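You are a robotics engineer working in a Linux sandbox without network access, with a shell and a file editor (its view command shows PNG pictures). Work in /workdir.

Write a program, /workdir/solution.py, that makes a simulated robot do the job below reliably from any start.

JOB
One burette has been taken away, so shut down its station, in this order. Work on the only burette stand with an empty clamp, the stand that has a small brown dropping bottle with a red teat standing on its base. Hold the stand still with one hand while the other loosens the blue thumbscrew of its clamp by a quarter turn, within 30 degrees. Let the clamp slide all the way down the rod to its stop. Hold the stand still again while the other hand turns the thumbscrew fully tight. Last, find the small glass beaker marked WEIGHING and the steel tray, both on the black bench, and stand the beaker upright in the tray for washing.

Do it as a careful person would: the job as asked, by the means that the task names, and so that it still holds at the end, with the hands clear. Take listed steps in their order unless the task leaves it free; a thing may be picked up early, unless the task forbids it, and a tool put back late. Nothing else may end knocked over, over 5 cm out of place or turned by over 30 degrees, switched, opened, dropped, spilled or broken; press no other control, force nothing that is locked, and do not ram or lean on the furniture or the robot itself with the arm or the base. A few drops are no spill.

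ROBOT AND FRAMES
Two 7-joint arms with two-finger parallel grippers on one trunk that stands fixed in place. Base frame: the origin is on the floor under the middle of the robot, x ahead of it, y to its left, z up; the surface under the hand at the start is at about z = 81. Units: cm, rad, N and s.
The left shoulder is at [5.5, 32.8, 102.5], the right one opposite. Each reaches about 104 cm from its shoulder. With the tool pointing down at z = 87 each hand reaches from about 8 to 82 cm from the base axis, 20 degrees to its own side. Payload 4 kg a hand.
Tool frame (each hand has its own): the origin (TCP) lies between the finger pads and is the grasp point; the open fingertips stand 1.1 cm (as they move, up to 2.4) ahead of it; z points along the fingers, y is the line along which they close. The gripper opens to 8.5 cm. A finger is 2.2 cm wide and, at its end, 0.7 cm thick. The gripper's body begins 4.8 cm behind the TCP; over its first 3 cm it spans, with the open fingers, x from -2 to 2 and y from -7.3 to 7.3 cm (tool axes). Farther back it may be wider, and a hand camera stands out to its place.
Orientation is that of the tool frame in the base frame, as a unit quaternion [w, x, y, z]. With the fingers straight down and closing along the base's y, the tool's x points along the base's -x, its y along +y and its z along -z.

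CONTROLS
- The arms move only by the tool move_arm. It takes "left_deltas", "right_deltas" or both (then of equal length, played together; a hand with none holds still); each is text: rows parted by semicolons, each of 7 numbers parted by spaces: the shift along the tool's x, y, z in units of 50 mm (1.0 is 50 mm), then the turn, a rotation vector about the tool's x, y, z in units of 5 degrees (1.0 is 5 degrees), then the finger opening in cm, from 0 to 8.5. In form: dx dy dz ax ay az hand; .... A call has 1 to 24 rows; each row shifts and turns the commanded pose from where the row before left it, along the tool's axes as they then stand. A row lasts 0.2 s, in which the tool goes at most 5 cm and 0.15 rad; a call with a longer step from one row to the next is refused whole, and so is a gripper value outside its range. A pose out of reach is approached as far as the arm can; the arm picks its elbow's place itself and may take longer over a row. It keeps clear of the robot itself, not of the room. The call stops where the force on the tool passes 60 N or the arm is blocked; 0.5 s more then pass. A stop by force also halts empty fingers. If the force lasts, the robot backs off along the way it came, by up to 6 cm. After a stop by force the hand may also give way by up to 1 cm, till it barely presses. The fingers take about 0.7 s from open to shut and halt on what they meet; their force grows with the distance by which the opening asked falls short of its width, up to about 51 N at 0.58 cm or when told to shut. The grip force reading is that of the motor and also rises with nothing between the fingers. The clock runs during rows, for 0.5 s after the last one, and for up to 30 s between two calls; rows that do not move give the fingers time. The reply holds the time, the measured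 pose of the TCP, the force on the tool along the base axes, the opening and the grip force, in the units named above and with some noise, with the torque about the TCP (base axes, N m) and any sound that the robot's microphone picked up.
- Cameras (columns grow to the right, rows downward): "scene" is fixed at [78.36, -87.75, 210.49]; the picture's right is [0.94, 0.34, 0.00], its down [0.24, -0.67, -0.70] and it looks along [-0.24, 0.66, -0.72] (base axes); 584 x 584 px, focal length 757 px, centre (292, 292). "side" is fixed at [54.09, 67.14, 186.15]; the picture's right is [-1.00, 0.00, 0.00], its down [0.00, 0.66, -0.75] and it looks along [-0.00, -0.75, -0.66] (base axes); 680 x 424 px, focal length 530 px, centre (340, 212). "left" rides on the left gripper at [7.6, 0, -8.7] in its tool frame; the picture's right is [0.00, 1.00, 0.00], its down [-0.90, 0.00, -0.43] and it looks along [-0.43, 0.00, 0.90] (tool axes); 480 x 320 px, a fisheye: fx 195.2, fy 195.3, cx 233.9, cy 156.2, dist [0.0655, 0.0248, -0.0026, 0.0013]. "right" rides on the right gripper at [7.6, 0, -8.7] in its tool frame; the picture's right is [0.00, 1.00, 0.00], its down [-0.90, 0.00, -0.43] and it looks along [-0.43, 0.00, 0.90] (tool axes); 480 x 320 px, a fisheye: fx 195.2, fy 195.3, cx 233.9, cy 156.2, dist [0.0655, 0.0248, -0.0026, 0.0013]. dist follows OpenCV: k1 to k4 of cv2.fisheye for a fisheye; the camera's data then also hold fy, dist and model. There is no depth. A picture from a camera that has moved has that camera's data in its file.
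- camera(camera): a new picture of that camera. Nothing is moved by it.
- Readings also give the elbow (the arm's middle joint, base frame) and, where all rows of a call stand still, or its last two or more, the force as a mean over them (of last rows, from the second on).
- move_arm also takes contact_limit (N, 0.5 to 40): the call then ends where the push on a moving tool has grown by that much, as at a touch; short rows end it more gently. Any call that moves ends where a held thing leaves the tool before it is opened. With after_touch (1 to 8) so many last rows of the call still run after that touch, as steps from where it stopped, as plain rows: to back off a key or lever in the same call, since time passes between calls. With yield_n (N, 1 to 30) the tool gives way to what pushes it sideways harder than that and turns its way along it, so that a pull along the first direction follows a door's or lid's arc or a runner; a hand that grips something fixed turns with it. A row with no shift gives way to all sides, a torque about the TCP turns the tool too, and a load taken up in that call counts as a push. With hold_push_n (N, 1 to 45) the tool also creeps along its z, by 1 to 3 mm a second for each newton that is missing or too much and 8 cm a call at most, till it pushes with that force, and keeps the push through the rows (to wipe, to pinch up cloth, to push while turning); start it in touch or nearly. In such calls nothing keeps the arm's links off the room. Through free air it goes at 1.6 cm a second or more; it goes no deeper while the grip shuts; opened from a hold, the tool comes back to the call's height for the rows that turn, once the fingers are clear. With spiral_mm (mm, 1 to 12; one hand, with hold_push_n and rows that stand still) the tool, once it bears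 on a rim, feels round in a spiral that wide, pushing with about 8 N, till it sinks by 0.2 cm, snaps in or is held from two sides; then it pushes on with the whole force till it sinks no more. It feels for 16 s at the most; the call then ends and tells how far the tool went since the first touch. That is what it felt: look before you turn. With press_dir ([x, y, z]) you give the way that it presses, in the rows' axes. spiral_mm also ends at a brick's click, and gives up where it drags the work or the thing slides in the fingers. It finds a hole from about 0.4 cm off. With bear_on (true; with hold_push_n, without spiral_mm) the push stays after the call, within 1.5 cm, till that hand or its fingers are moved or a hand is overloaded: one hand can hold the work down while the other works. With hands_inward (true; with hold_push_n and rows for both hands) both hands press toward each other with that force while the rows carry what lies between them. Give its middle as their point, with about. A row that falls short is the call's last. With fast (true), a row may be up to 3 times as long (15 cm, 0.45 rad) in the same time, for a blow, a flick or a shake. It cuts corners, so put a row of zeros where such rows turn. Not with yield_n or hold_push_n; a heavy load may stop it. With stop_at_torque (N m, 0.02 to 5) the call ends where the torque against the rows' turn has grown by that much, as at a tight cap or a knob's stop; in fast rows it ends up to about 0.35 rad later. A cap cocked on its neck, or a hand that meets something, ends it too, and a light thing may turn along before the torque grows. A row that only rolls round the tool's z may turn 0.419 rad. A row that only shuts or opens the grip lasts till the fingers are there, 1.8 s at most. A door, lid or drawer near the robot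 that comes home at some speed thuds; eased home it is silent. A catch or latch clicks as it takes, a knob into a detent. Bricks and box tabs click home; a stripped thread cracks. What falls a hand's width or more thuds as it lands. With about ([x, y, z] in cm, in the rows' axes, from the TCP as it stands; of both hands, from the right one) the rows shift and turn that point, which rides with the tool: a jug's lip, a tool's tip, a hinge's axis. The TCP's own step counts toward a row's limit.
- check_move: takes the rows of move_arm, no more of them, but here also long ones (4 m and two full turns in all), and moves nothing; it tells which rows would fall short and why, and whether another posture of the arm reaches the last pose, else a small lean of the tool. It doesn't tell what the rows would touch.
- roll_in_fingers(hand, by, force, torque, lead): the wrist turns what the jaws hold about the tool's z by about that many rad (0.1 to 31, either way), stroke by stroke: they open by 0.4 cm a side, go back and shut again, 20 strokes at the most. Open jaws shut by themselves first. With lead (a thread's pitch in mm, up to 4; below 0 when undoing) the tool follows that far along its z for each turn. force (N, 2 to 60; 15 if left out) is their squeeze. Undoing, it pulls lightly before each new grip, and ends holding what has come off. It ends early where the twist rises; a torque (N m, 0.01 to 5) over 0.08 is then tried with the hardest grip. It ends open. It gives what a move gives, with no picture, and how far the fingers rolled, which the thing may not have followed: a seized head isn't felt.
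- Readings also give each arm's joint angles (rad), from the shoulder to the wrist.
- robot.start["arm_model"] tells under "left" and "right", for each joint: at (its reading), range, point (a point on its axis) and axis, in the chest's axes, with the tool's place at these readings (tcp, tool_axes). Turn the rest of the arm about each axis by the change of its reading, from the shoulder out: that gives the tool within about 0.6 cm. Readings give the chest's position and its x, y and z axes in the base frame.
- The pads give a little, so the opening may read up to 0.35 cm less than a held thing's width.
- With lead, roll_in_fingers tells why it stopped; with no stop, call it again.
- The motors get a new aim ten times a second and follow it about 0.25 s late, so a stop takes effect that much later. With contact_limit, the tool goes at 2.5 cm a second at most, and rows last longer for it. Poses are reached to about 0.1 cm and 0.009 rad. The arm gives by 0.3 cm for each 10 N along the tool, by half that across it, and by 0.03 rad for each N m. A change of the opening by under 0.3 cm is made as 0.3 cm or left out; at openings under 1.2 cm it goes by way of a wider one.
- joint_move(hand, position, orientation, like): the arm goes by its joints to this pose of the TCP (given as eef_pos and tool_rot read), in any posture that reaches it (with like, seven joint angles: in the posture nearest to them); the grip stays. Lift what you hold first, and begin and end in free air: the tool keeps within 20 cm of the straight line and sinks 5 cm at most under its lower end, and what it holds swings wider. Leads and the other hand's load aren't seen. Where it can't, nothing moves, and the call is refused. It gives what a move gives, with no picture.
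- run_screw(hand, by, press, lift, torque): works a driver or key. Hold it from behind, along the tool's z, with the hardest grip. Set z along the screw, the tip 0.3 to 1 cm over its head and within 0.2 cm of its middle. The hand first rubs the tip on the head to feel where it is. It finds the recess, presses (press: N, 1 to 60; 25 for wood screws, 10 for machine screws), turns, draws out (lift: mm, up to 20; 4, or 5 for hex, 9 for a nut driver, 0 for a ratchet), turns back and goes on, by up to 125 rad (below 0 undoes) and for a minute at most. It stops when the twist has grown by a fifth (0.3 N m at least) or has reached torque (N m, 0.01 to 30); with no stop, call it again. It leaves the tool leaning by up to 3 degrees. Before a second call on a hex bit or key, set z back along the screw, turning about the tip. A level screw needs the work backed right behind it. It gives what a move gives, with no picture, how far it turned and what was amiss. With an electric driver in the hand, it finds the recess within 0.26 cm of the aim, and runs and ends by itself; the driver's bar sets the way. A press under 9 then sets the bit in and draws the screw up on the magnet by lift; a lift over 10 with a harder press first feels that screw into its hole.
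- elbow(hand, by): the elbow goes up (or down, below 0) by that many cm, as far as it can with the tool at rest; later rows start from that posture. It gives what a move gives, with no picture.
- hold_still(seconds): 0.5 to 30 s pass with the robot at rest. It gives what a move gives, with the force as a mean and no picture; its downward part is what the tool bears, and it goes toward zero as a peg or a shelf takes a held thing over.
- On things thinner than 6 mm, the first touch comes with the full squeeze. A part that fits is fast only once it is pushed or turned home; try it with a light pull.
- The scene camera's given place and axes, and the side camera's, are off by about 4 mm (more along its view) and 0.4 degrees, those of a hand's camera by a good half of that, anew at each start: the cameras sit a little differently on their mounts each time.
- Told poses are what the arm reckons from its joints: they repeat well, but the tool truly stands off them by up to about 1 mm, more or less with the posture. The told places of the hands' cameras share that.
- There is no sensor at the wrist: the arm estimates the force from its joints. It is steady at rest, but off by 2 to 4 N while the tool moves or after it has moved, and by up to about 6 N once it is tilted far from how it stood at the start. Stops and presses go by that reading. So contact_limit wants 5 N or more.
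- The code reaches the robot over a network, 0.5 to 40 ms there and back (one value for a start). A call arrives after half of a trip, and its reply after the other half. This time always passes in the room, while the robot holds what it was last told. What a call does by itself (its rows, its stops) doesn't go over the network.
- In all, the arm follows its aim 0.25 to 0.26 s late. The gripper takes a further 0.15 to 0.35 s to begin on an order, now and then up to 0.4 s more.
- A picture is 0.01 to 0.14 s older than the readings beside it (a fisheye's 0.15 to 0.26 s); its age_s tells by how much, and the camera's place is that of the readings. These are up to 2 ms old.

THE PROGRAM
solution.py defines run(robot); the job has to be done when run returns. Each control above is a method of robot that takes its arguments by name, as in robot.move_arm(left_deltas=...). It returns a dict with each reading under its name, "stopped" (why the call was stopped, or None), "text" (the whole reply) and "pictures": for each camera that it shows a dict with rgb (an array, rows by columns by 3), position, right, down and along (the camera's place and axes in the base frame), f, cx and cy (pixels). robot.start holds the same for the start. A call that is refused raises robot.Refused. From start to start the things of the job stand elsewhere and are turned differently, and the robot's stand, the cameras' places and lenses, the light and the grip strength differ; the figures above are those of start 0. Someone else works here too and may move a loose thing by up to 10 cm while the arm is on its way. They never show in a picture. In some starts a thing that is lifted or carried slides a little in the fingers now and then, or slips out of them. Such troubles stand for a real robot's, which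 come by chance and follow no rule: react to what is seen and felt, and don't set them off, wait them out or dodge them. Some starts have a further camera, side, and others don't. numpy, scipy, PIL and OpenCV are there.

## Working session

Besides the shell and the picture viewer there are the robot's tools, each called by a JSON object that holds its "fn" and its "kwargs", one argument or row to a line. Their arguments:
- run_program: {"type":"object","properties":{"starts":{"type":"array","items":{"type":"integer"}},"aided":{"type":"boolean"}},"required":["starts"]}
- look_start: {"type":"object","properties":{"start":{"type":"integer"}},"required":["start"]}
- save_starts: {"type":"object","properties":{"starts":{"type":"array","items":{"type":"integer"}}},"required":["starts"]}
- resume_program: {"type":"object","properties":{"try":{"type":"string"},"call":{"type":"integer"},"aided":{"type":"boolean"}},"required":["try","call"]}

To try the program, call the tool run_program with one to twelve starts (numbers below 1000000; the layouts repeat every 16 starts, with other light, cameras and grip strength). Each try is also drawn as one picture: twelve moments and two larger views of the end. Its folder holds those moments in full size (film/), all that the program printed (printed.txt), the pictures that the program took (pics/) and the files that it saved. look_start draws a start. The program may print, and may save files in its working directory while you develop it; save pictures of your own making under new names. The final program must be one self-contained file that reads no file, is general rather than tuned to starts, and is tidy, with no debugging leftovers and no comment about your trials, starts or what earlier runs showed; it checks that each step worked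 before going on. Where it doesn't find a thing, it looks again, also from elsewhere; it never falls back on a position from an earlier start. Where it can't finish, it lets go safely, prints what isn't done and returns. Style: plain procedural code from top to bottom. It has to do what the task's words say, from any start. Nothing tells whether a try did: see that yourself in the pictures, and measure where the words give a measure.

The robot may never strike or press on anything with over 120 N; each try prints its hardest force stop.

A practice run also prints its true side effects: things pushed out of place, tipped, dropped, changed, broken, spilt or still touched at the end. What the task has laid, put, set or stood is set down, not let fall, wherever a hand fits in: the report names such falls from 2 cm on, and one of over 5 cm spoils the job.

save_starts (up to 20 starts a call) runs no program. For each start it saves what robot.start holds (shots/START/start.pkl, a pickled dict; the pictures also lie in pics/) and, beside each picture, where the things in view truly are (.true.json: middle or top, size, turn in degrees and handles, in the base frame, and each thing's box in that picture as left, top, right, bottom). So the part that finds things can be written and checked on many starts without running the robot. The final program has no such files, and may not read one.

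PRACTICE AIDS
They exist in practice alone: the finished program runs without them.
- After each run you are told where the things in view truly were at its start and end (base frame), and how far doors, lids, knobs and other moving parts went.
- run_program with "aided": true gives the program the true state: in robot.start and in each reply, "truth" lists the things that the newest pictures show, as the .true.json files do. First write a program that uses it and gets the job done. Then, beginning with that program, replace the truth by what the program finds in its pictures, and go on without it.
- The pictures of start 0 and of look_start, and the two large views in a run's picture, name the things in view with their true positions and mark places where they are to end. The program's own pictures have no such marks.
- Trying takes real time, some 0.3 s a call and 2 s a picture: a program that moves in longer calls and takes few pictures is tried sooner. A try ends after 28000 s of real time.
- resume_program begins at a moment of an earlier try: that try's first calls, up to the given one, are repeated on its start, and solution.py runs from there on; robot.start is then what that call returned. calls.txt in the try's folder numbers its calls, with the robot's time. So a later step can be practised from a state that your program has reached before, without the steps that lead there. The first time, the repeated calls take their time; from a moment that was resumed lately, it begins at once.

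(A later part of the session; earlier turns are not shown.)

```bash
cd /workdir && ls -la
```

```text
total 424
drwxr-xr-x  7 agent agent  4096 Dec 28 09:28 .
drwxr-xr-x 22 root  root   4096 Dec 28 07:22 ..
-rw-r--r--  1 agent agent  2248 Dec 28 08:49 dbg.py
-rw-r--r--  1 agent agent  1334 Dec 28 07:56 e1.py
-rw-r--r--  1 agent agent   943 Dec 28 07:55 e2.py
-rw-r--r--  1 agent agent  1312 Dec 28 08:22 e20.py
-rw-r--r--  1 agent agent  1414 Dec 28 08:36 e21.py
-rw-r--r--  1 agent agent   810 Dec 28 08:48 e22.py
-rw-r--r--  1 agent agent  1299 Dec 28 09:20 e23.py
-rw-r--r--  1 agent agent  2553 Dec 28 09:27 e24.py
-rw-r--r--  1 agent agent  1665 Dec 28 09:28 e25.py
-rw-r--r--  1 agent agent  1625 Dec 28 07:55 e3.py
-rw-r--r--  1 agent agent  1271 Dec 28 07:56 e4.py
-rw-r--r--  1 agent agent  1166 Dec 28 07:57 e5.py
-rw-r--r--  1 agent agent   597 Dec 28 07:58 e6.py
-rw-r--r--  1 agent agent   490 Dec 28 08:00 e7.py
-rw-r--r--  1 agent agent   329 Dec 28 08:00 e8.py
-rw-r--r--  1 agent agent   184 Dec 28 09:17 ev.sh
-rw-r--r--  1 agent agent 30278 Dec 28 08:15 good_v1.py
-rw-r--r--  1 agent agent 31565 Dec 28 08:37 good_v2.py
-rw-r--r--  1 agent agent 32808 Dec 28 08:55 good_v3.py
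-rw-r--r--  1 agent agent  1335 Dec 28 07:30 k1.py
-rw-r--r--  1 agent agent  1552 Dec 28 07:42 k10.py
-rw-r--r--  1 agent agent   759 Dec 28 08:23 k11.py
-rw-r--r--  1 agent agent   388 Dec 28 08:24 k12.py
-rw-r--r--  1 agent agent  1059 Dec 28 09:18 k13.py
-rw-r--r--  1 agent agent   951 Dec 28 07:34 k2.py
-rw-r--r--  1 agent agent   939 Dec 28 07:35 k3.py
-rw-r--r--  1 agent agent  1283 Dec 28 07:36 k4.py
-rw-r--r--  1 agent agent  1903 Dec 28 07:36 k5.py
-rw-r--r--  1 agent agent  1323 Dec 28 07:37 k6.py
-rw-r--r--  1 agent agent  1849 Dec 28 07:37 k7.py
-rw-r--r--  1 agent agent   749 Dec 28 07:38 k8.py
-rw-r--r--  1 agent agent   295 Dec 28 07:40 k9.py
-rw-r--r--  1 agent agent  1453 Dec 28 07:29 kin.py
-rw-r--r--  1 agent agent   648 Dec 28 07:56 ld.py
-rw-r--r--  1 agent agent  1123 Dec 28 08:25 lg.py
-rw-r--r--  1 agent agent  1921 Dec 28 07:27 lib.py
-rw-r--r--  1 agent agent 32913 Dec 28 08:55 main.py
-rw-r--r--  1 agent agent   672 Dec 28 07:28 mont.py
-rw-r--r--  1 agent agent 12282 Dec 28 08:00 per.py
drwxr-xr-x  2 agent agent  4096 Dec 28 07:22 pics
-rw-r--r--  1 agent agent   858 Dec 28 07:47 pm.py
drwxr-xr-x 72 agent agent  4096 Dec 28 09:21 runs
drwxr-xr-x 18 agent agent  4096 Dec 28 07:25 shots
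-rw-r--r--  1 agent agent 38356 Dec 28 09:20 solution.py
drwxr-xr-x  3 agent agent  4096 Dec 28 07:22 start0
-rw-r--r--  1 agent agent   666 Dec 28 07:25 summ.py
-rw-r--r--  1 agent agent   926 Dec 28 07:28 t1.py
-rw-r--r--  1 agent agent  2625 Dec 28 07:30 t2.py
-rw-r--r--  1 agent agent  6307 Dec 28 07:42 t3.py
-rw-r--r--  1 agent agent   515 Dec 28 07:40 t4.py
-rw-r--r--  1 agent agent  7026 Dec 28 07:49 t5.py
drwxr-xr-x  2 agent agent  4096 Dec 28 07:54 v
-rw-r--r--  1 agent agent   834 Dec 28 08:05 vm.py
-rw-r--r--  1 agent agent   628 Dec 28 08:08 x1.py
-rw-r--r--  1 agent agent   734 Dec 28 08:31 x2.py
-rw-r--r--  1 agent agent  1083 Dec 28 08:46 x3.py
-rw-r--r--  1 agent agent  1120 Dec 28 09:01 x4.py
-rw-r--r--  1 agent agent  1307 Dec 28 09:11 x5.py
-rw-r--r--  1 agent agent  3195 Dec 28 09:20 x6.py
```

```bash
cd /workdir && sed -n 1,380p main.py
```

```text
"""Shuts down the burette stand that carries the dropping bottle, then stands the weighing beaker in the tray.

The right hand holds the stand's rod; the left hand turns the thumbscrew and carries the beaker.
Everything is located with the two hand cameras. Lengths are in cm and angles in degrees.
"""
import cv2
import numpy as np
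from scipy.spatial.transform import Rotation

UP = np.array([0.0, 0.0, 1.0])
OPEN = 8.5
CAMERA_PLACE = np.array([7.6, 0.0, -8.7])
CAMERA_AXES = np.array([[0.0, 1.0, 0.0], [-0.903, 0.0, -0.43], [-0.43, 0.0, 0.903]])
LEFT_SHOULDER = np.array([5.5, 32.8, 102.5])
WRIST_BEHIND = 31.0

BENCH = 81.0
BASE_TOP = BENCH + 1.8
ROD_RADIUS = 0.48
WING_AHEAD = 3.9
LOOSE = 104.0
BEAKER_RADIUS = 2.4
BEAKER_HEIGHT = 5.6
BEAKER_GRIP = 3.1
TRAY_HALF = np.array([11.7, 8.7])
TRAY_RIM = BENCH + 4.2
TRAY_FLOOR = BENCH + 0.4
CARRY_HEIGHT = TRAY_RIM + BEAKER_HEIGHT + 2.7


# ---------------------------------------------------------------- geometry

def unit(v):
    return v / np.linalg.norm(v, axis=-1, keepdims=True)


def heading(yaw):
    a = np.radians(yaw)
    return np.stack([np.cos(a), np.sin(a), 0 * a], -1)


def turned(axis, angle):
    return Rotation.from_rotvec(np.radians(angle) * axis).as_matrix()


def aim(yaw, pitch):
    """Tool axes with the fingers along a heading, pitched down, and the camera on top."""
    level = np.array([[0.0, 0.0, 1.0], [0.0, -1.0, 0.0], [1.0, 0.0, 0.0]])
    return Rotation.from_euler('ZY', [yaw, pitch], degrees=True).as_matrix() @ level


def grid(*axes):
    return np.stack(np.meshgrid(*axes, indexing='ij'), -1).reshape(-1, len(axes))


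def climb(score, guess, spans):
    """Coarse-to-fine grid search for the parameters with the highest score."""
    best = np.array(guess, float)
    for shrink in (1, 2, 4, 8):
        tries = best + grid(*[np.linspace(-s, s, 5) / shrink for s in spans])
        scores = score(tries)
        best = tries[np.argmax(scores)]
    return best, scores.max()


# ---------------------------------------------------------------- pictures

def prepare(picture):
    """Adds white-balanced maps of brightness, blue and red to a picture."""
    view = dict(picture)
    rgb = cv2.GaussianBlur(np.asarray(picture['rgb'], np.float32), (0, 0), 0.7)
    light = rgb.sum(2)
    low, high = np.percentile(light, [70, 97])
    r, g, b = cv2.split(rgb / np.median(rgb[(light >= low) & (light <= high)], 0))
    view['log'] = np.log(light + 36)
    view['grey'] = (r + g + b) / 3
    view['blue'] = np.minimum(g - r, b - g) / (b + 0.25)
    view['red'] = (np.minimum(r - g, r - b) - abs(g - b)) / (r + 0.25)
    view['axes'] = np.array([picture['right'], picture['down'], picture['along']], float)
    view['position'] = np.array(picture['position'], float)
    return view


def distort(view, angle):
    return angle * np.polyval([*view['dist'][::-1], 1], angle ** 2)


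def project(view, points):
    """Pixel columns and rows of points, and whether they are in sight past the open fingers."""
    x, y, z = np.moveaxis((points - view['position']) @ view['axes'].T, -1, 0)
    off = np.hypot(x, y) + 1e-9
    angle = np.arctan2(off, z)
    scale = distort(view, angle) / off
    u, v = x * scale, y * scale
    column, row = view['cx'] + view['f'] * u, view['cy'] + view['fy'] * v
    seen = (angle < 1.05) & (row > 1) & ((v < 0.14) | ((abs(u) < 0.33) & (v < 0.52)))
    return column, row, seen


def rays(view, columns, rows):
    u, v = (columns - view['cx']) / view['f'], (rows - view['cy']) / view['fy']
    off = np.hypot(u, v) + 1e-9
    angles = np.linspace(0, 1.4, 500)
    angle = np.interp(off, distort(view, angles), angles)
    return np.stack([u / off * np.sin(angle), v / off * np.sin(angle), np.cos(angle)], -1) @ view['axes']


def sample(view, layer, points, masked=True):
    """A map's values at points in the room; NaN where they are out of sight."""
    column, row, seen = project(view, points)
    count = column.size
    pixels = np.zeros((2, count + -count % 1024), np.float32)
    pixels[:, :count] = column.ravel(), row.ravel()
    values = cv2.remap(view[layer], *pixels.reshape(2, -1, 1024), cv2.INTER_LINEAR)
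    values = values.ravel()[:count].reshape(seen.shape)
    return np.where(seen, values, np.nan) if masked else values


def in_two_views(views, layer, points):
    """The value that at least two views reach at each point."""
    return np.sort(np.nan_to_num([sample(v, layer, points) for v in views]), 0)[-2]


def mount_error(views):
    """How far a hand's camera sits from its told place (camera axes), from the edges of the open pads."""
    edges = []
    for s in (1, -1):
        edges += [[1.2, s * 4.25, z, 0, s, 0] for z in np.linspace(-2.45, 0.6, 8)]
        edges += [[1.2, s * y, -2.65, 0, 0, 1] for y in np.linspace(4.4, 4.85, 4)]
        edges += [[-1.0, s * 4.25, z, 0, -s, 0] for z in np.linspace(-1, 0.6, 4)]
        edges += [[x, s * 4.25, 1.1, 0, -s, 0] for x in np.linspace(-0.6, 0.8, 4)]
    places, lighter = np.hsplit(np.array(edges), 2)
    places, lighter = (places - CAMERA_PLACE) @ CAMERA_AXES.T, 0.07 * lighter @ CAMERA_AXES.T

    def score(errors):
        sides = [[sample(v, 'log', v['position'] + (places - errors[:, None] + step) @ v['axes'], False)
                  for v in views] for step in (lighter, -lighter)]
        return np.mean(np.subtract(*sides), (0, 2))

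    tries = grid(np.arange(-0.6, 0.61, 0.1), np.arange(-0.6, 0.61, 0.1), np.arange(-1.2, 1.21, 0.15))
    error, clarity = climb(score, tries[np.argmax(score(tries))], [0.1, 0.1, 0.15])
    return error if clarity > 0.2 else np.zeros(3)


# ---------------------------------------------------------------- finding the stand and its thumbscrew

def find_teat(views):
    """The red teat of a dark bottle that stands on a light base, or None."""
    points = grid(np.arange(50, 100, 0.5), np.arange(-45, 55, 0.5), BASE_TOP + np.arange(6, 14, 0.5))
    red = in_two_views(views, 'red', points)
    reddest = np.argsort(-red)[:400]
    around = 4 * heading(np.arange(0, 360, 30))
    for teat in points[reddest[red[reddest] > 0.12]]:
        base = np.array([sample(v, 'grey', [*teat[:2], BASE_TOP] + around) for v in views])
        body = np.array([sample(v, 'grey', teat - np.outer([3, 3.5, 4], UP)) for v in views])
        if (base > 0.55).sum() > (base < 0.55).sum() and (body < 0.4).sum() > (body > 0.4).sum():
            return teat
    return None


def rod_at(rod, z):
    """Points on a rod that is given by its foot's x and y and their change with height."""
    rise = np.asarray(z, float) - BASE_TOP
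    x, y, dx, dy = np.moveaxis(rod, -1, 0)
    return np.stack(np.broadcast_arrays(x + dx * rise, y + dy * rise, BASE_TOP + rise), -1)


def flanks(view, points):
    """How clearly both edges of an upright rod show at these points."""
    sight = points - view['position']
    side = unit(np.cross(sight, UP))
    blur = np.linalg.norm(sight, axis=-1, keepdims=True) * 1.2 / view['f']
    steps = [abs(sample(view, 'log', points + s * (ROD_RADIUS + blur))
                 - sample(view, 'log', points + s * (ROD_RADIUS - blur))) for s in (side, -side)]
    return np.nan_to_num(np.sqrt(np.minimum(steps, 0.8).prod(0)))


def fit_rod(views, rod, length):
    """Sights the rod near the guess in each view and intersects the sightings. None if the last view lacks it."""
    rise = np.arange(1.5, length, 0.7)
    line = rod_at(rod, BASE_TOP + rise)
    shifts = grid(*[np.arange(-1.4, 1.41, 0.07)] * 2) @ [1 - rise / length, rise / length]
    trust = np.array([0.05, 0.05, 1, 1])
    equations, targets, clear = [np.diag(trust)], [trust * rod], []
    for view in views:
        side = unit(np.cross(line - view['position'], UP))
        tries = line + shifts[..., None] * side
        scores = flanks(view, tries)
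        best = np.argmax(scores.sum(1))
        clear.append(scores[best].sum() > 8)
        if clear[-1]:
            weight = scores[best] * 25 / np.linalg.norm(line - view['position'], axis=1)
            equations.append(np.hstack([side[:, :2], side[:, :2] * rise[:, None]]) * weight[:, None])
            targets.append((side * tries[best]).sum(1) * weight)
    if not clear[-1] or sum(clear) < 2:
        return None
    return np.linalg.lstsq(np.vstack(equations), np.concatenate(targets), rcond=None)[0]


def find_rod(views, teat):
    """The rod that rises from the base on which the bottle stands, or None."""
    offsets = np.arange(-13, 13, 0.25)
    feet = teat[:2] + grid(offsets, offsets)
    feet = feet[np.linalg.norm(feet - teat[:2], axis=1) > 2.5]
    rods = np.hstack([feet, 0 * feet])
    points = rod_at(rods[:, None], BASE_TOP + np.arange(1.5, 22, 1.5))
    scores = np.prod([flanks(v, points).mean(1) + 0.05 for v in views], 0)
    return fit_rod(views, rods[np.argmax(scores)], 30)


def find_front(views, rod):
    """The heading from the stand's front to its back and a point on its base's front edge, or None."""
    def score(tries):
        ahead = heading(tries[:, :1])
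        along = np.cross(UP, ahead) * np.arange(-10, 10.1, 0.5)[:, None]
        edge = [*rod[:2], BENCH + 0.4] - tries[:, 1:, None] * ahead + along
        steps = [sample(v, 'grey', edge + 0.4 * ahead) - sample(v, 'grey', edge - 0.4 * ahead) for v in views]
        return np.nan_to_num(steps).mean((0, 2))

    tries = grid(np.arange(-40, 41, 1.5), np.arange(3, 14, 0.3))
    (yaw, depth), clarity = climb(score, tries[np.argmax(score(tries))], [1.5, 0.3])
    return (yaw, rod_at(rod, BASE_TOP) - depth * heading(yaw)) if clarity > 0.2 else None


def find_wing(views, stand):
    """Roughly where the thumbscrew's blue wing stands in front of the rod, or None."""
    ahead = heading(stand['yaw'])
    tries = grid(np.arange(-2, 2.1, 0.25), np.arange(-1.5, 1.6, 0.25), BASE_TOP + np.arange(2, 62, 0.25))
    points = rod_at(stand['rod'], tries[:, 2]) + (tries[:, :2] - [WING_AHEAD, 0]) @ [ahead, np.cross(UP, ahead)]
    blue = in_two_views(views, 'blue', points)
    if blue.max() < 0.1:
        return None
    near = np.linalg.norm(points - points[np.argmax(blue)], axis=1) < 2.5
    return points[near & (blue > 0.6 * blue.max())].mean(0)


def wing_rays(view, guess):
    """Lines of sight to the blue patch nearest to the guess, if it has the wing's size; else None."""
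    column, row, _ = project(view, guess)
    scale = view['f'] / np.linalg.norm(guess - view['position'])
    rows, columns = np.indices(view['blue'].shape)
    away = np.hypot(columns - column, rows - row) / scale
    if away.min() > 0.5:
        return None
    blue = view['blue'] > max(0.05, np.percentile(view['blue'][away < 1.3], 90) / 2)
    if not blue[away < 1].any():
        return None
    labels = cv2.connectedComponents(np.uint8(blue))[1]
    patch = labels == labels.ravel()[np.argmin(np.where(blue, away, np.inf))]
    if not 0.8 < patch.sum() / scale ** 2 < 4.5 or away[patch].max() > 2.8:
        return None
    return rays(view, columns[patch], rows[patch])


def wing_angle(sights, yaw):
    """How far the wing is turned clockwise from upright, between -135 and 45."""
    ahead = heading(yaw)
    face = sights / (sights @ ahead)[:, None] @ np.array([UP, np.cross(ahead, UP)]).T
    (a, b), (_, c) = np.cov(face.T)
    return (np.degrees(np.arctan2(2 * b, a - c)) / 2 + 135) % 180 - 135


def locate_wing(views, guess, yaw):
    """The wing's middle and angle from close views, or None."""
    equations, targets, angles = [], [], []
    for view in views:
        sights = wing_rays(view, guess)
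        if sights is not None:
            sight = unit(sights.mean(0))
            equations.append(np.eye(3) - np.outer(sight, sight))
            targets.append(equations[-1] @ view['position'])
            angles.append(wing_angle(sights, yaw))
    if len(angles) < 2:
        return None
    equations, targets = np.vstack(equations), np.concatenate(targets)
    middle = np.linalg.lstsq(equations, targets, rcond=None)[0]
    if abs(equations @ middle - targets).max() > 0.35 or np.linalg.norm(middle - guess) > 2:
        return None
    return middle, np.median(angles)


# ---------------------------------------------------------------- finding the beaker and the tray

def rim_score(view, rims, masked=True):
    """How much of each level circle (x, y, z, radius) shows as a thin bright line."""
    outward = heading(np.arange(0, 360, 15))
    middle, radius = rims[:, None, :3], rims[:, None, 3:]
    blur = np.maximum(np.linalg.norm(middle - view['position'], axis=-1, keepdims=True) * 2.5 / view['f'], 0.2)
    inner, line, outer = [sample(view, 'log', middle + (radius + k * blur) * outward, masked) for k in (-1, 0, 1)]
    return np.nan_to_num(np.clip(line - np.maximum(inner, outer), -0.03, 0.12)).mean(1) / 0.12


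def find_beaker(views, middle, reach, step, floor):
    """The likeliest place of the small beaker's foot around a point, from its rim, and its score."""
    def score(rims):
        return np.mean([rim_score(v, rims) for v in views], 0)

    xs, ys = [np.arange(m - r, m + r, step) for m, r in zip(middle, reach)]
    rims = grid(xs, ys, [floor + BEAKER_HEIGHT], [BEAKER_RADIUS])
    rim, clarity = climb(score, rims[np.argmax(score(rims))], [step, step, 0.15, 0.05])
    return np.array([*rim[:2], floor]), clarity


def tray_sides(view, trays, blur):
    """How well each of the four sides of each tray (x, y, heading) stands out from the dark bench."""
    sides = []
    for turn, (reach, half) in zip((0, 90, 180, 270), (TRAY_HALF, TRAY_HALF[::-1]) * 2):
        out = heading(trays[:, 2:] + turn)
        along = np.cross(UP, out) * np.linspace(3 - half, half - 3, 5)[:, None]
        edge = trays[:, None] * [1, 1, 0] + TRAY_RIM * UP + reach * out + along
        step = sample(view, 'log', edge - blur * out) - sample(view, 'log', edge + blur * out)
        sides.append(np.nan_to_num(np.clip(step, -0.3, 0.6)).mean(1) / 0.6)
    return np.array(sides)


def find_tray(views, middle, reach):
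    """The tray (x, y, heading) around a point, and its score."""
    def score(trays, blur):
        sides = np.mean([tray_sides(v, trays, blur) for v in views], 0)
        return np.sort(sides, 0)[:3].mean(0)

    xs, ys = [np.arange(m - r, m + r, 0.8) for m, r in zip(middle, reach)]
    tries = [grid(xs, ys, [yaw]) for yaw in np.arange(0, 180, 6)]
    scores = np.concatenate([score(t, 0.6) for t in tries])
    return climb(lambda t: score(t, 0.35), np.vstack(tries)[np.argmax(scores)], [0.8, 0.8, 4])


def gap_to_tray(tray, points):
    """How far points lie outside the tray's outline, seen from above; below zero inside it."""
    offsets = (points[..., :2] - tray[:2]) @ turned(UP, tray[2])[:2, :2]
    return (abs(offsets) - TRAY_HALF).max(-1)


# ---------------------------------------------------------------- moving and looking

def pose(rig, hand):
    w, x, y, z = rig[hand + '_tool_rot']
    return np.array(rig[hand + '_eef_pos'], float), Rotation.from_quat([x, y, z, w]).as_matrix()


def play(rig, hand, poses, **limits):
    """Leads a hand through poses, the first being its present one. Returns why it was stopped, or None."""
    rows = []
    for (p0, r0), (p1, r1) in zip(poses, poses[1:]):
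        turn = Rotation.from_matrix(r0.T @ r1).as_rotvec(degrees=True)
        rows.append(' '.join('%.5f' % v for v in [*r0.T @ (p1 - p0) / 5, *turn / 5, rig['asked'][hand]]))
    for first in range(0, len(rows), 24):
        rig.update(rig['robot'].move_arm(**{hand + '_deltas': '; '.join(rows[first:first + 24])}, **limits))
        if rig['stopped']:
            break
    return rig['stopped']


def line_to(rig, hand, place, axes, step):
    p, r = pose(rig, hand)
    turn = Rotation.from_matrix(r.T @ axes).as_rotvec()
    count = int(max(np.linalg.norm(place - p) / step, np.linalg.norm(turn) / 0.13)) + 1
    return [(p + (place - p) * t, r @ Rotation.from_rotvec(turn * t).as_matrix())
            for t in np.linspace(0, 1, count + 1)]


def move(rig, hand, place, axes, opening=None, step=4.0):
    """A straight move that has to arrive; it ends with the arm at rest."""
    if opening is not None:
        rig['asked'][hand] = opening
    place = np.array(place, float)
    stopped = play(rig, hand, line_to(rig, hand, place, axes, step) + [(place, axes)] * 2)
    p, r = pose(rig, hand)
    if stopped or np.linalg.norm(p - place) > 1 or Rotation.from_matrix(r.T @ axes).magnitude() > 0.08:
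        raise RuntimeError('the %s hand did not get to %s' % (hand, place.round()))


def feel_to(rig, hand, place, axes, step):
    """A slow straight move that ends at a touch. Returns whether it was stopped."""
    return bool(play(rig, hand, line_to(rig, hand, place, axes, step), contact_limit=7))


def grip(rig, hand, opening):
    rig['asked'][hand] = opening
    play(rig, hand, [pose(rig, hand)] * 2)
```

```bash
cd /workdir && sed -n 381,800p main.py; cat dbg.py
```

```text
    return rig[hand + '_grip_width']


def let_go(rig, hand, opening, back):
    grip(rig, hand, opening)
    p, r = pose(rig, hand)
    move(rig, hand, p - back * r[:, 2], r, step=2.5)


def look(rig, hand):
    """A picture from a hand's camera, with the camera's place corrected by how it sees its own fingers."""
    view = prepare(rig['robot'].camera(camera=hand)['pictures'][hand])
    if rig[hand + '_grip_width'] > OPEN - 0.15 and len(rig['pad views'][hand]) < 4:
        rig['pad views'][hand].append(dict(view))
        rig['mount'][hand] = mount_error(rig['pad views'][hand])
    view['position'] = view['position'] + rig['mount'][hand] @ view['axes']
    return view


def look_from(rig, hand, place, axes):
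    move(rig, hand, place, axes, OPEN)
    return look(rig, hand)


def get_ready(rig, hand, place, axes, posture):
    """Brings an arm into the elbow-up posture in which its wrist can point ahead and roll."""
    x, y, z, w = Rotation.from_matrix(axes).as_quat().tolist()
    for shift in ([0, 0, 0], [0, 0, 3], [-3, 0, 3], [2, 0, 6]):
        try:
            rig.update(rig['robot'].joint_move(hand=hand, position=np.add(place, shift, dtype=float).tolist(),
                                               orientation=[w, x, y, z], like=posture))
        except rig['robot'].Refused:
            continue
        move(rig, hand, *pose(rig, hand))
        return
    raise RuntimeError('the %s arm found no way to its working posture' % hand)


# ---------------------------------------------------------------- the stand

def survey_stand(rig):
    """Finds the stand by the dropping bottle on its base, then the thumbscrew on its rod."""
    get_ready(rig, 'left', [42, 8, 112], aim(-25, 25), [0.6, 0.2, -0.4, 2.2, -1.0, -0.7, 0.8])
    views = [look(rig, 'left')]
    get_ready(rig, 'right', [45, -16, 116], aim(20, 28), [0.3, 0.3, -0.6, 2.2, -0.8, -0.7, 0.8])
    views.append(look(rig, 'right'))
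    for place, yaw in (([50, 18, 110], -5), ([51, 7, 108], 0), ([52, 26, 112], -15), ([47, 3, 112], -30)):
        views.append(look_from(rig, 'left', place, aim(yaw, 20)))
        teat = find_teat(views)
        rod = None if teat is None else find_rod(views, teat)
        found = None if rod is None else find_front(views, rod)
        if found is not None:
            break
    else:
        raise RuntimeError('no stand with a dropping bottle on its base was found')
    yaw, front = found
    stand = {'rod': rod, 'yaw': yaw, 'front': front}

    upper = []
    for side, height in ((6, 130), (-7, 130), (1, 122), (-5, 116)):
        place = rod_at(stand['rod'], height) + turned(UP, yaw) @ [-17, side, 0]
        upper.append(look_from(rig, 'left', place, aim(yaw - 2 - side, 0)))
        rod = fit_rod(views + upper, stand['rod'], 58) if len(upper) > 1 else None
        wing = None if rod is None else find_wing(upper, dict(stand, rod=rod))
        if wing is not None:
            return dict(stand, rod=rod, views=views + upper, wing=wing)
    raise RuntimeError('no blue thumbscrew was found on the stand')


def hold_stand(rig, stand, height):
    """The right hand takes the rod, coming in at a slant so that the left has room."""
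    axes = aim(stand['yaw'] + 40, 0)
    for back in (11, 14, 9):
        view = look_from(rig, 'right', rod_at(stand['rod'], height) - back * axes[:, 2], axes)
        rod = fit_rod(stand['views'] + [view], stand['rod'], 58)
        if rod is None:
            continue
        spot = rod_at(rod, height)
        move(rig, 'right', spot - 4 * axes[:, 2], axes, 5)
        move(rig, 'right', spot, axes, step=1.5)
        if 0.6 < grip(rig, 'right', 0) < 1.4:
            return
        let_go(rig, 'right', 5, 10)
    raise RuntimeError('the right hand could not take hold of the rod')


def sight_wing(rig, stand, stations):
    """Looks at the wing from near by until two views agree. Stations are tool axes and a distance."""
    views = []
    for axes, back in stations:
        views.append(look_from(rig, 'left', stand['wing'] - back * axes[:, 2], axes))
        found = locate_wing(views[-3:], stand['wing'], stand['yaw'])
        if found is not None:
            stand['wing'], angle = found
            return angle
    raise RuntimeError('the thumbscrew was lost from sight')


def take_wing(rig, middle, axes):
    """Pinches the wing with the front of the left pads. Returns the grip's width, or None with the hand clear."""
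    move(rig, 'left', middle - 4.5 * axes[:, 2], axes, 3)
    if not feel_to(rig, 'left', middle - 1.0 * axes[:, 2], axes, 0.5):
        width = grip(rig, 'left', 0)
        if 0.7 < width < 1.6:
            return width
    let_go(rig, 'left', 3, 5)
    return None


def turn_wing(rig, stand, middle, angle, step, **limits):
    """Turns the held wing clockwise about the screw's axis. Returns how far the hand went."""
    if not 0.6 < rig['right_grip_width'] < 1.4:
        raise RuntimeError('the right hand has lost the rod')
    axis = heading(stand['yaw'])
    p, r = pose(rig, 'left')
    turns = [turned(axis, a) for a in np.linspace(0, angle, int(abs(angle) / step) + 2)]
    play(rig, 'left', [(middle + t @ (p - middle), t @ r) for t in turns], **limits)
    return Rotation.from_matrix(pose(rig, 'left')[1] @ r.T).as_rotvec(degrees=True) @ axis


def loosen(rig, stand):
    """Undoes the thumbscrew by a quarter turn; the left hand keeps hold of it."""
    hold_stand(rig, stand, stand['wing'][2] - 24.5)
    axis, level = heading(stand['yaw']), aim(stand['yaw'], 0)
    stations = [(turned(axis, roll) @ level, back) for roll, back in ((-90, 6), (0, 6), (-45, 8), (0, 9))]
    for _ in range(3):
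        stand['tight'] = sight_wing(rig, stand, stations)
        width = take_wing(rig, stand['wing'], turned(axis, stand['tight']) @ level)
        if width is not None:
            went = turn_wing(rig, stand, stand['wing'], -LOOSE, 6)
            if abs(went + LOOSE) > 10 or abs(rig['left_grip_width'] - width) > 0.25:
                raise RuntimeError('the thumbscrew did not follow the hand')
            return
    raise RuntimeError('the left hand could not take hold of the thumbscrew')


def let_clamp_slide(rig, stand):
    """Takes both hands out of the clamp's way and sees that it has come to rest at the foot of the rod."""
    let_go(rig, 'right', 5, 17)
    let_go(rig, 'left', 3, 8)
    p, r = pose(rig, 'right')
    move(rig, 'right', [*p[:2], BASE_TOP + 37], r, OPEN)
    yaw, views = stand['yaw'], []
    for side, height, pitch in ((4, 23, 20), (-4, 17, 25), (3, 19, 20), (-3, 20, 22)):
        place = rod_at(stand['rod'], BASE_TOP + height) + turned(UP, yaw) @ [-16.5, side, 0]
        views.append(look_from(rig, 'left', place, aim(yaw + 2 - 2 * side, pitch)))
        wing = find_wing(views[-2:], stand) if len(views) > 1 else None
        if wing is not None and wing[2] < BASE_TOP + 11:
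            stand['wing'] = wing
            return
    raise RuntimeError('the clamp was not seen at the foot of the rod')


def tighten(rig, stand):
    """Turns the thumbscrew back until it is felt to be tight, with the hand slanted up off the bench."""
    hold_stand(rig, stand, BASE_TOP + 37)
    axis, front, slant = heading(stand['yaw']), aim(stand['yaw'] + 10, 25), aim(stand['yaw'] + 30, 15)
    stations = [(front, 7), (turned(axis, -95) @ slant, 8), (turned(axis, -45) @ slant, 8), (front, 10)]
    for _ in range(3):
        angle = sight_wing(rig, stand, stations)
        middle = stand['wing'] - 0.12 * UP
        if take_wing(rig, middle, turned(axis, angle) @ slant) is None:
            continue
        left = stand['tight'] - angle
        if left > 30:
            left -= turn_wing(rig, stand, middle, left - 25, 6, stop_at_torque=1.0)
        for torque in (0.6, 0.8, 1.0):
            left -= turn_wing(rig, stand, middle, max(left, 0) + 20, 2.2, stop_at_torque=torque)
            if left < 8:
                break
        firm = bool(rig['stopped'])
        let_go(rig, 'left', 3, 6)
        sights = wing_rays(look_from(rig, 'left', stand['wing'] - 7 * front[:, 2], front), stand['wing'])
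        if firm and sights is not None and wing_angle(sights, stand['yaw']) > stand['tight'] - 10:
            let_go(rig, 'right', 5, 14)
            return
    raise RuntimeError('the thumbscrew could not be turned tight')


# ---------------------------------------------------------------- the beaker

def survey_bench(rig, x, y):
    """Looks down on the bench for the tray and the beaker; each is None if it is not seen."""
    views = [look_from(rig, 'left', [x, y + side, 108], aim(0, 80)) for side in (-19, 0, 19)]
    tray, tray_clarity = find_tray(views, [47, 0], [20, 50])
    foot, foot_clarity = find_beaker(views, [47, 12], [22, 38], 0.3, BENCH)
    return (tray if tray_clarity > 0.25 else None), (foot if foot_clarity > 0.2 else None)


def follow_tray(view, tray):
    """The tray's place as a view shows it, or else the last known one."""
    seen, clarity = find_tray([view], tray, [12, 12])
    return seen if clarity > 0.4 else tray


def choose_grasp(stand, tray, foot, blocked):
    """The heading and pitch that keep the hand off the tray and the stands and the wrist in easy reach."""
    fingers = grid([-1.1, 1.1], [-4.5, -2.3, 2.3, 4.5], [-2.6, 2.0])
    outline = np.vstack([fingers, [9.8, 0, -8.7]])

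    def merit(grasp):
        yaw, pitch = grasp
        axes = aim(yaw, pitch)
        room = min(gap_to_tray(tray, foot + fingers @ axes.T).min(),
                   ((stand['front'] - foot - outline @ axes.T) @ heading(stand['yaw'])).min(), 1.2)
        reach = np.linalg.norm(foot + BEAKER_GRIP * UP - WRIST_BEHIND * axes[:, 2] - LEFT_SHOULDER)
        strain = 0.3 * max(36 - reach, reach - 64, 0) + 0.003 * (abs(yaw) + abs(pitch - 62))
        return room - strain - 2 * sum(abs(yaw - other) < 25 for other in blocked)

    return max([(yaw, pitch) for pitch in (50, 62, 75, 90) for yaw in range(-30, pitch + 1, 15)], key=merit)


def holds_beaker(rig):
    return rig['asked']['left'] == 0 and 4.0 < rig['left_grip_width'] < 5.2


def take_beaker(rig, stand, tray, foot):
    """Comes down on the beaker in stages, starting again if it was moved. Returns whether it is held."""
    blocked = []
    for _ in range(6):
        yaw, pitch = choose_grasp(stand, tray, foot, blocked)
        axes = aim(yaw, pitch)
        for back in (16, 10, 6):
            view = look_from(rig, 'left', foot + BEAKER_GRIP * UP - back * axes[:, 2], axes)
            seen, clarity = find_beaker([view], foot, [13, 13], 0.15, BENCH)
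            if clarity < 0.5:
                return False
            moved, foot = np.linalg.norm(seen - foot), seen
            if moved > 1.2:
                break
        else:
            move(rig, 'left', foot + BEAKER_GRIP * UP - 6 * axes[:, 2], axes, 7)
            if feel_to(rig, 'left', foot + BEAKER_GRIP * UP, axes, 0.5):
                blocked.append(yaw)
            else:
                grip(rig, 'left', 0)
                if holds_beaker(rig):
                    return True
            let_go(rig, 'left', 7, 7)
    return False


def carry(rig, place, axes, step):
    """Moves the beaker to a point above the tray's rim, however low it hangs. Returns whether it is still held."""
    try:
        move(rig, 'left', [*place[:2], CARRY_HEIGHT], axes, step=step)
    except RuntimeError:
        grip(rig, 'left', 0)
        if holds_beaker(rig):
            raise
    return holds_beaker(rig)


def sits_well(rig):
    """Whether the held beaker's rim is seen level and about as high as it was when the fingers shut."""
    x, y, z = pose(rig, 'left')[0] + (BEAKER_HEIGHT - BEAKER_GRIP) * UP
    near = np.arange(-1, 1.01, 0.125)
    rims = grid(x + near, y + near, z + np.arange(-5, 1.01, 0.125), [BEAKER_RADIUS])
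    scores = rim_score(look(rig, 'left'), rims, False)
    return scores.max() > 0.42 and rims[np.argmax(scores), 2] > z - 1.2


def set_down(rig):
    """Lowers the held beaker until it touches."""
    p, r = pose(rig, 'left')
    if not feel_to(rig, 'left', np.array([*p[:2], TRAY_FLOOR + BEAKER_GRIP + 2]), r, 0.4):
        feel_to(rig, 'left', np.array([*p[:2], BENCH + BEAKER_GRIP - 0.4]), r, 0.15)


def pick_up(rig, stand, tray, foot):
    """Lifts the beaker; if it slides in the fingers it is put back and taken afresh. Returns whether it is held."""
    for last_try in (False, False, True):
        if not take_beaker(rig, stand, tray, foot):
            return False
        p, r = pose(rig, 'left')
        if carry(rig, p, r, 1.5):
            if last_try or sits_well(rig):
                return True
            set_down(rig)
        let_go(rig, 'left', 7, 7)
        foot = np.array([*p[:2], BENCH])
    return False


def carry_to_tray(rig, tray):
    """Sets the beaker down in the tray, which the right hand's camera watches. Returns the tray's place."""
    axes = aim(-45, np.degrees(np.arccos(pose(rig, 'left')[1][2, 0])))
    for _ in range(5):
        aimed = tray
        if not carry(rig, aimed, axes, 2.5):
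            return tray
        tray = follow_tray(look(rig, 'right'), tray)
        if np.linalg.norm(tray[:2] - aimed[:2]) < 1.5:
            set_down(rig)
            tray = follow_tray(look(rig, 'right'), tray)
            if np.linalg.norm(tray[:2] - aimed[:2]) < 2.5 or not carry(rig, aimed, axes, 1.5):
                return tray
    raise RuntimeError('the beaker could not be brought down into the tray')


def beaker_in_tray(rig, tray):
    """Looks from a few sides until one picture shows the tray with the upright beaker's rim inside it."""
    for yaw, pitch in ((-45, 62), (-45, 80), (-10, 62), (-25, 50)):
        axes = aim(yaw, pitch)
        view = look_from(rig, 'left', [*tray[:2], TRAY_FLOOR + BEAKER_GRIP] - 13 * axes[:, 2], axes)
        seen, tray_clarity = find_tray([view], tray, [12, 12])
        foot, foot_clarity = find_beaker([view], seen, [7, 7], 0.15, TRAY_FLOOR)
        if tray_clarity > 0.55 and foot_clarity > 0.4 and gap_to_tray(seen, foot) < -4.5:
            return True
    return False


def stand_beaker_in_tray(rig, stand):
    move(rig, 'right', [46, -44, 126], aim(30, 30), OPEN)
    move(rig, 'left', [47, 3, 108], aim(-35, 25), OPEN)
    move(rig, 'left', [44, 5, 108], aim(-35, 80))
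    for x, y in ((41, 5), (38, 9), (46, 12), (41, 3), (44, 7)):
        tray, foot = survey_bench(rig, x, y)
        if tray is None or foot is None:
            continue
        move(rig, 'right', [tray[0] - 2, tray[1] - 24, 118], aim(60, 45))
        if gap_to_tray(tray, foot) > 0:
            if not pick_up(rig, stand, tray, foot):
                continue
            tray = carry_to_tray(rig, tray)
            let_go(rig, 'left', 7, 9)
        if beaker_in_tray(rig, tray):
            return
    raise RuntimeError('the beaker could not be stood in the tray')


# ---------------------------------------------------------------- the job

def withdraw(rig):
    """Opens each hand that grips something and backs it off; a held beaker is set down first."""
    for hand in ('right', 'left'):
        if rig['asked'][hand] < OPEN:
            try:
                if hand == 'left' and holds_beaker(rig):
                    set_down(rig)
                let_go(rig, hand, min(OPEN, rig[hand + '_grip_width'] + 2.5), 12)
            except (RuntimeError, rig['robot'].Refused):
                print('The %s hand could not back off.' % hand)


def run(robot):
    rig = dict(robot.start, robot=robot)
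    rig['asked'] = {'left': OPEN, 'right': OPEN}
    rig['pad views'] = {'left': [], 'right': []}
    rig['mount'] = {'left': np.zeros(3), 'right': np.zeros(3)}
    steps = [('loosen the thumbscrew', loosen), ('let the clamp slide down', let_clamp_slide),
             ('tighten the thumbscrew', tighten), ('stand the beaker in the tray', stand_beaker_in_tray)]
    try:
        stand = survey_stand(rig)
        while steps:
            steps[0][1](rig, stand)
            steps.pop(0)
    except (RuntimeError, robot.Refused) as trouble:
        withdraw(rig)
        print('Stopped: %s. Not done: %s.' % (trouble, ', '.join(name for name, _ in steps)))
        return
    print('The station is shut down and the beaker stands in the tray.')


# ======== development logging
import pickle, functools, time as _time
np.set_printoptions(precision=2, suppress=True, linewidth=220)
_V = []; _T = {}
def _log(*a): open('log.txt', 'a').write(' '.join(str(v) for v in a) + '\n')
def _s(x):
    if isinstance(x, np.ndarray): return str(x) if x.size < 10 else 'arr%s' % (x.shape,)
    if isinstance(x, (float, np.floating)): return '%.2f' % x
    if isinstance(x, dict): return '{}'
    if isinstance(x, (list, tuple)): return '(' + ', '.join(_s(v) for v in x) + ')'
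    return str(x)
def _wrap(name):
    f = globals()[name]
    def g(*a, **k):
        r = f(*a, **k); _log('   ', name, '->', _s(r)); return r
    globals()[name] = g
for _n in 'mount_error find_teat fit_rod find_front find_wing locate_wing wing_angle find_beaker choose_grasp find_tray take_wing turn_wing take_beaker sits_well pick_up carry_to_tray beaker_in_tray'.split() + globals().get('_MORE', []):
    if _n in globals(): _wrap(_n)
_look, _play, _run = look, play, run
def look(rig, hand):
    class R:
        def camera(self, camera):
            c = rig['robot'].camera(camera=camera); self.c = c; return c
    r = R(); v = _look(dict(rig, robot=r), hand)
    for t in r.c.get('truth', []):
        if t['name'] in ('third stand thumbscrew', 'weighing beaker', 'steel tray') and 'top' not in t: _T[t['name']] = t
    _V.append(dict({k: v[k] for k in ('rgb', 'position', 'right', 'down', 'along', 'f', 'fy', 'cx', 'cy', 'dist')}, hand=hand, truth=dict(_T)))
    _log('PIC', len(_V) - 1, hand, [(t['centre'], t.get('now', t.get('tilt'))) for t in _T.values()])
    return v
def play(rig, hand, poses, **limits):
    s = _play(rig, hand, poses, **limits)
    p, r = pose(rig, hand)
    _log('%s t=%.1f n=%d p=%s z=%s e=%s %.3f F=%s M=%s w=%.2f q=%s %s %s' % (hand[0], rig['time'], len(poses) - 1, p, r[:, 2], p - poses[-1][0], Rotation.from_matrix(r.T @ poses[-1][1]).magnitude(), rig[hand + '_contact_force'], rig[hand + '_moment'], rig[hand + '_grip_width'], np.round(rig[hand + '_joint angles'], 1), limits or '', str(s)[:110] if s else ''), [l for l in rig['text'].split('\n') if 'sound' in l or 'hear' in l] or '')
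    return s
def run(robot):
    try: _run(robot)
    finally: pickle.dump(_V, open('views.pkl', 'wb'))
```

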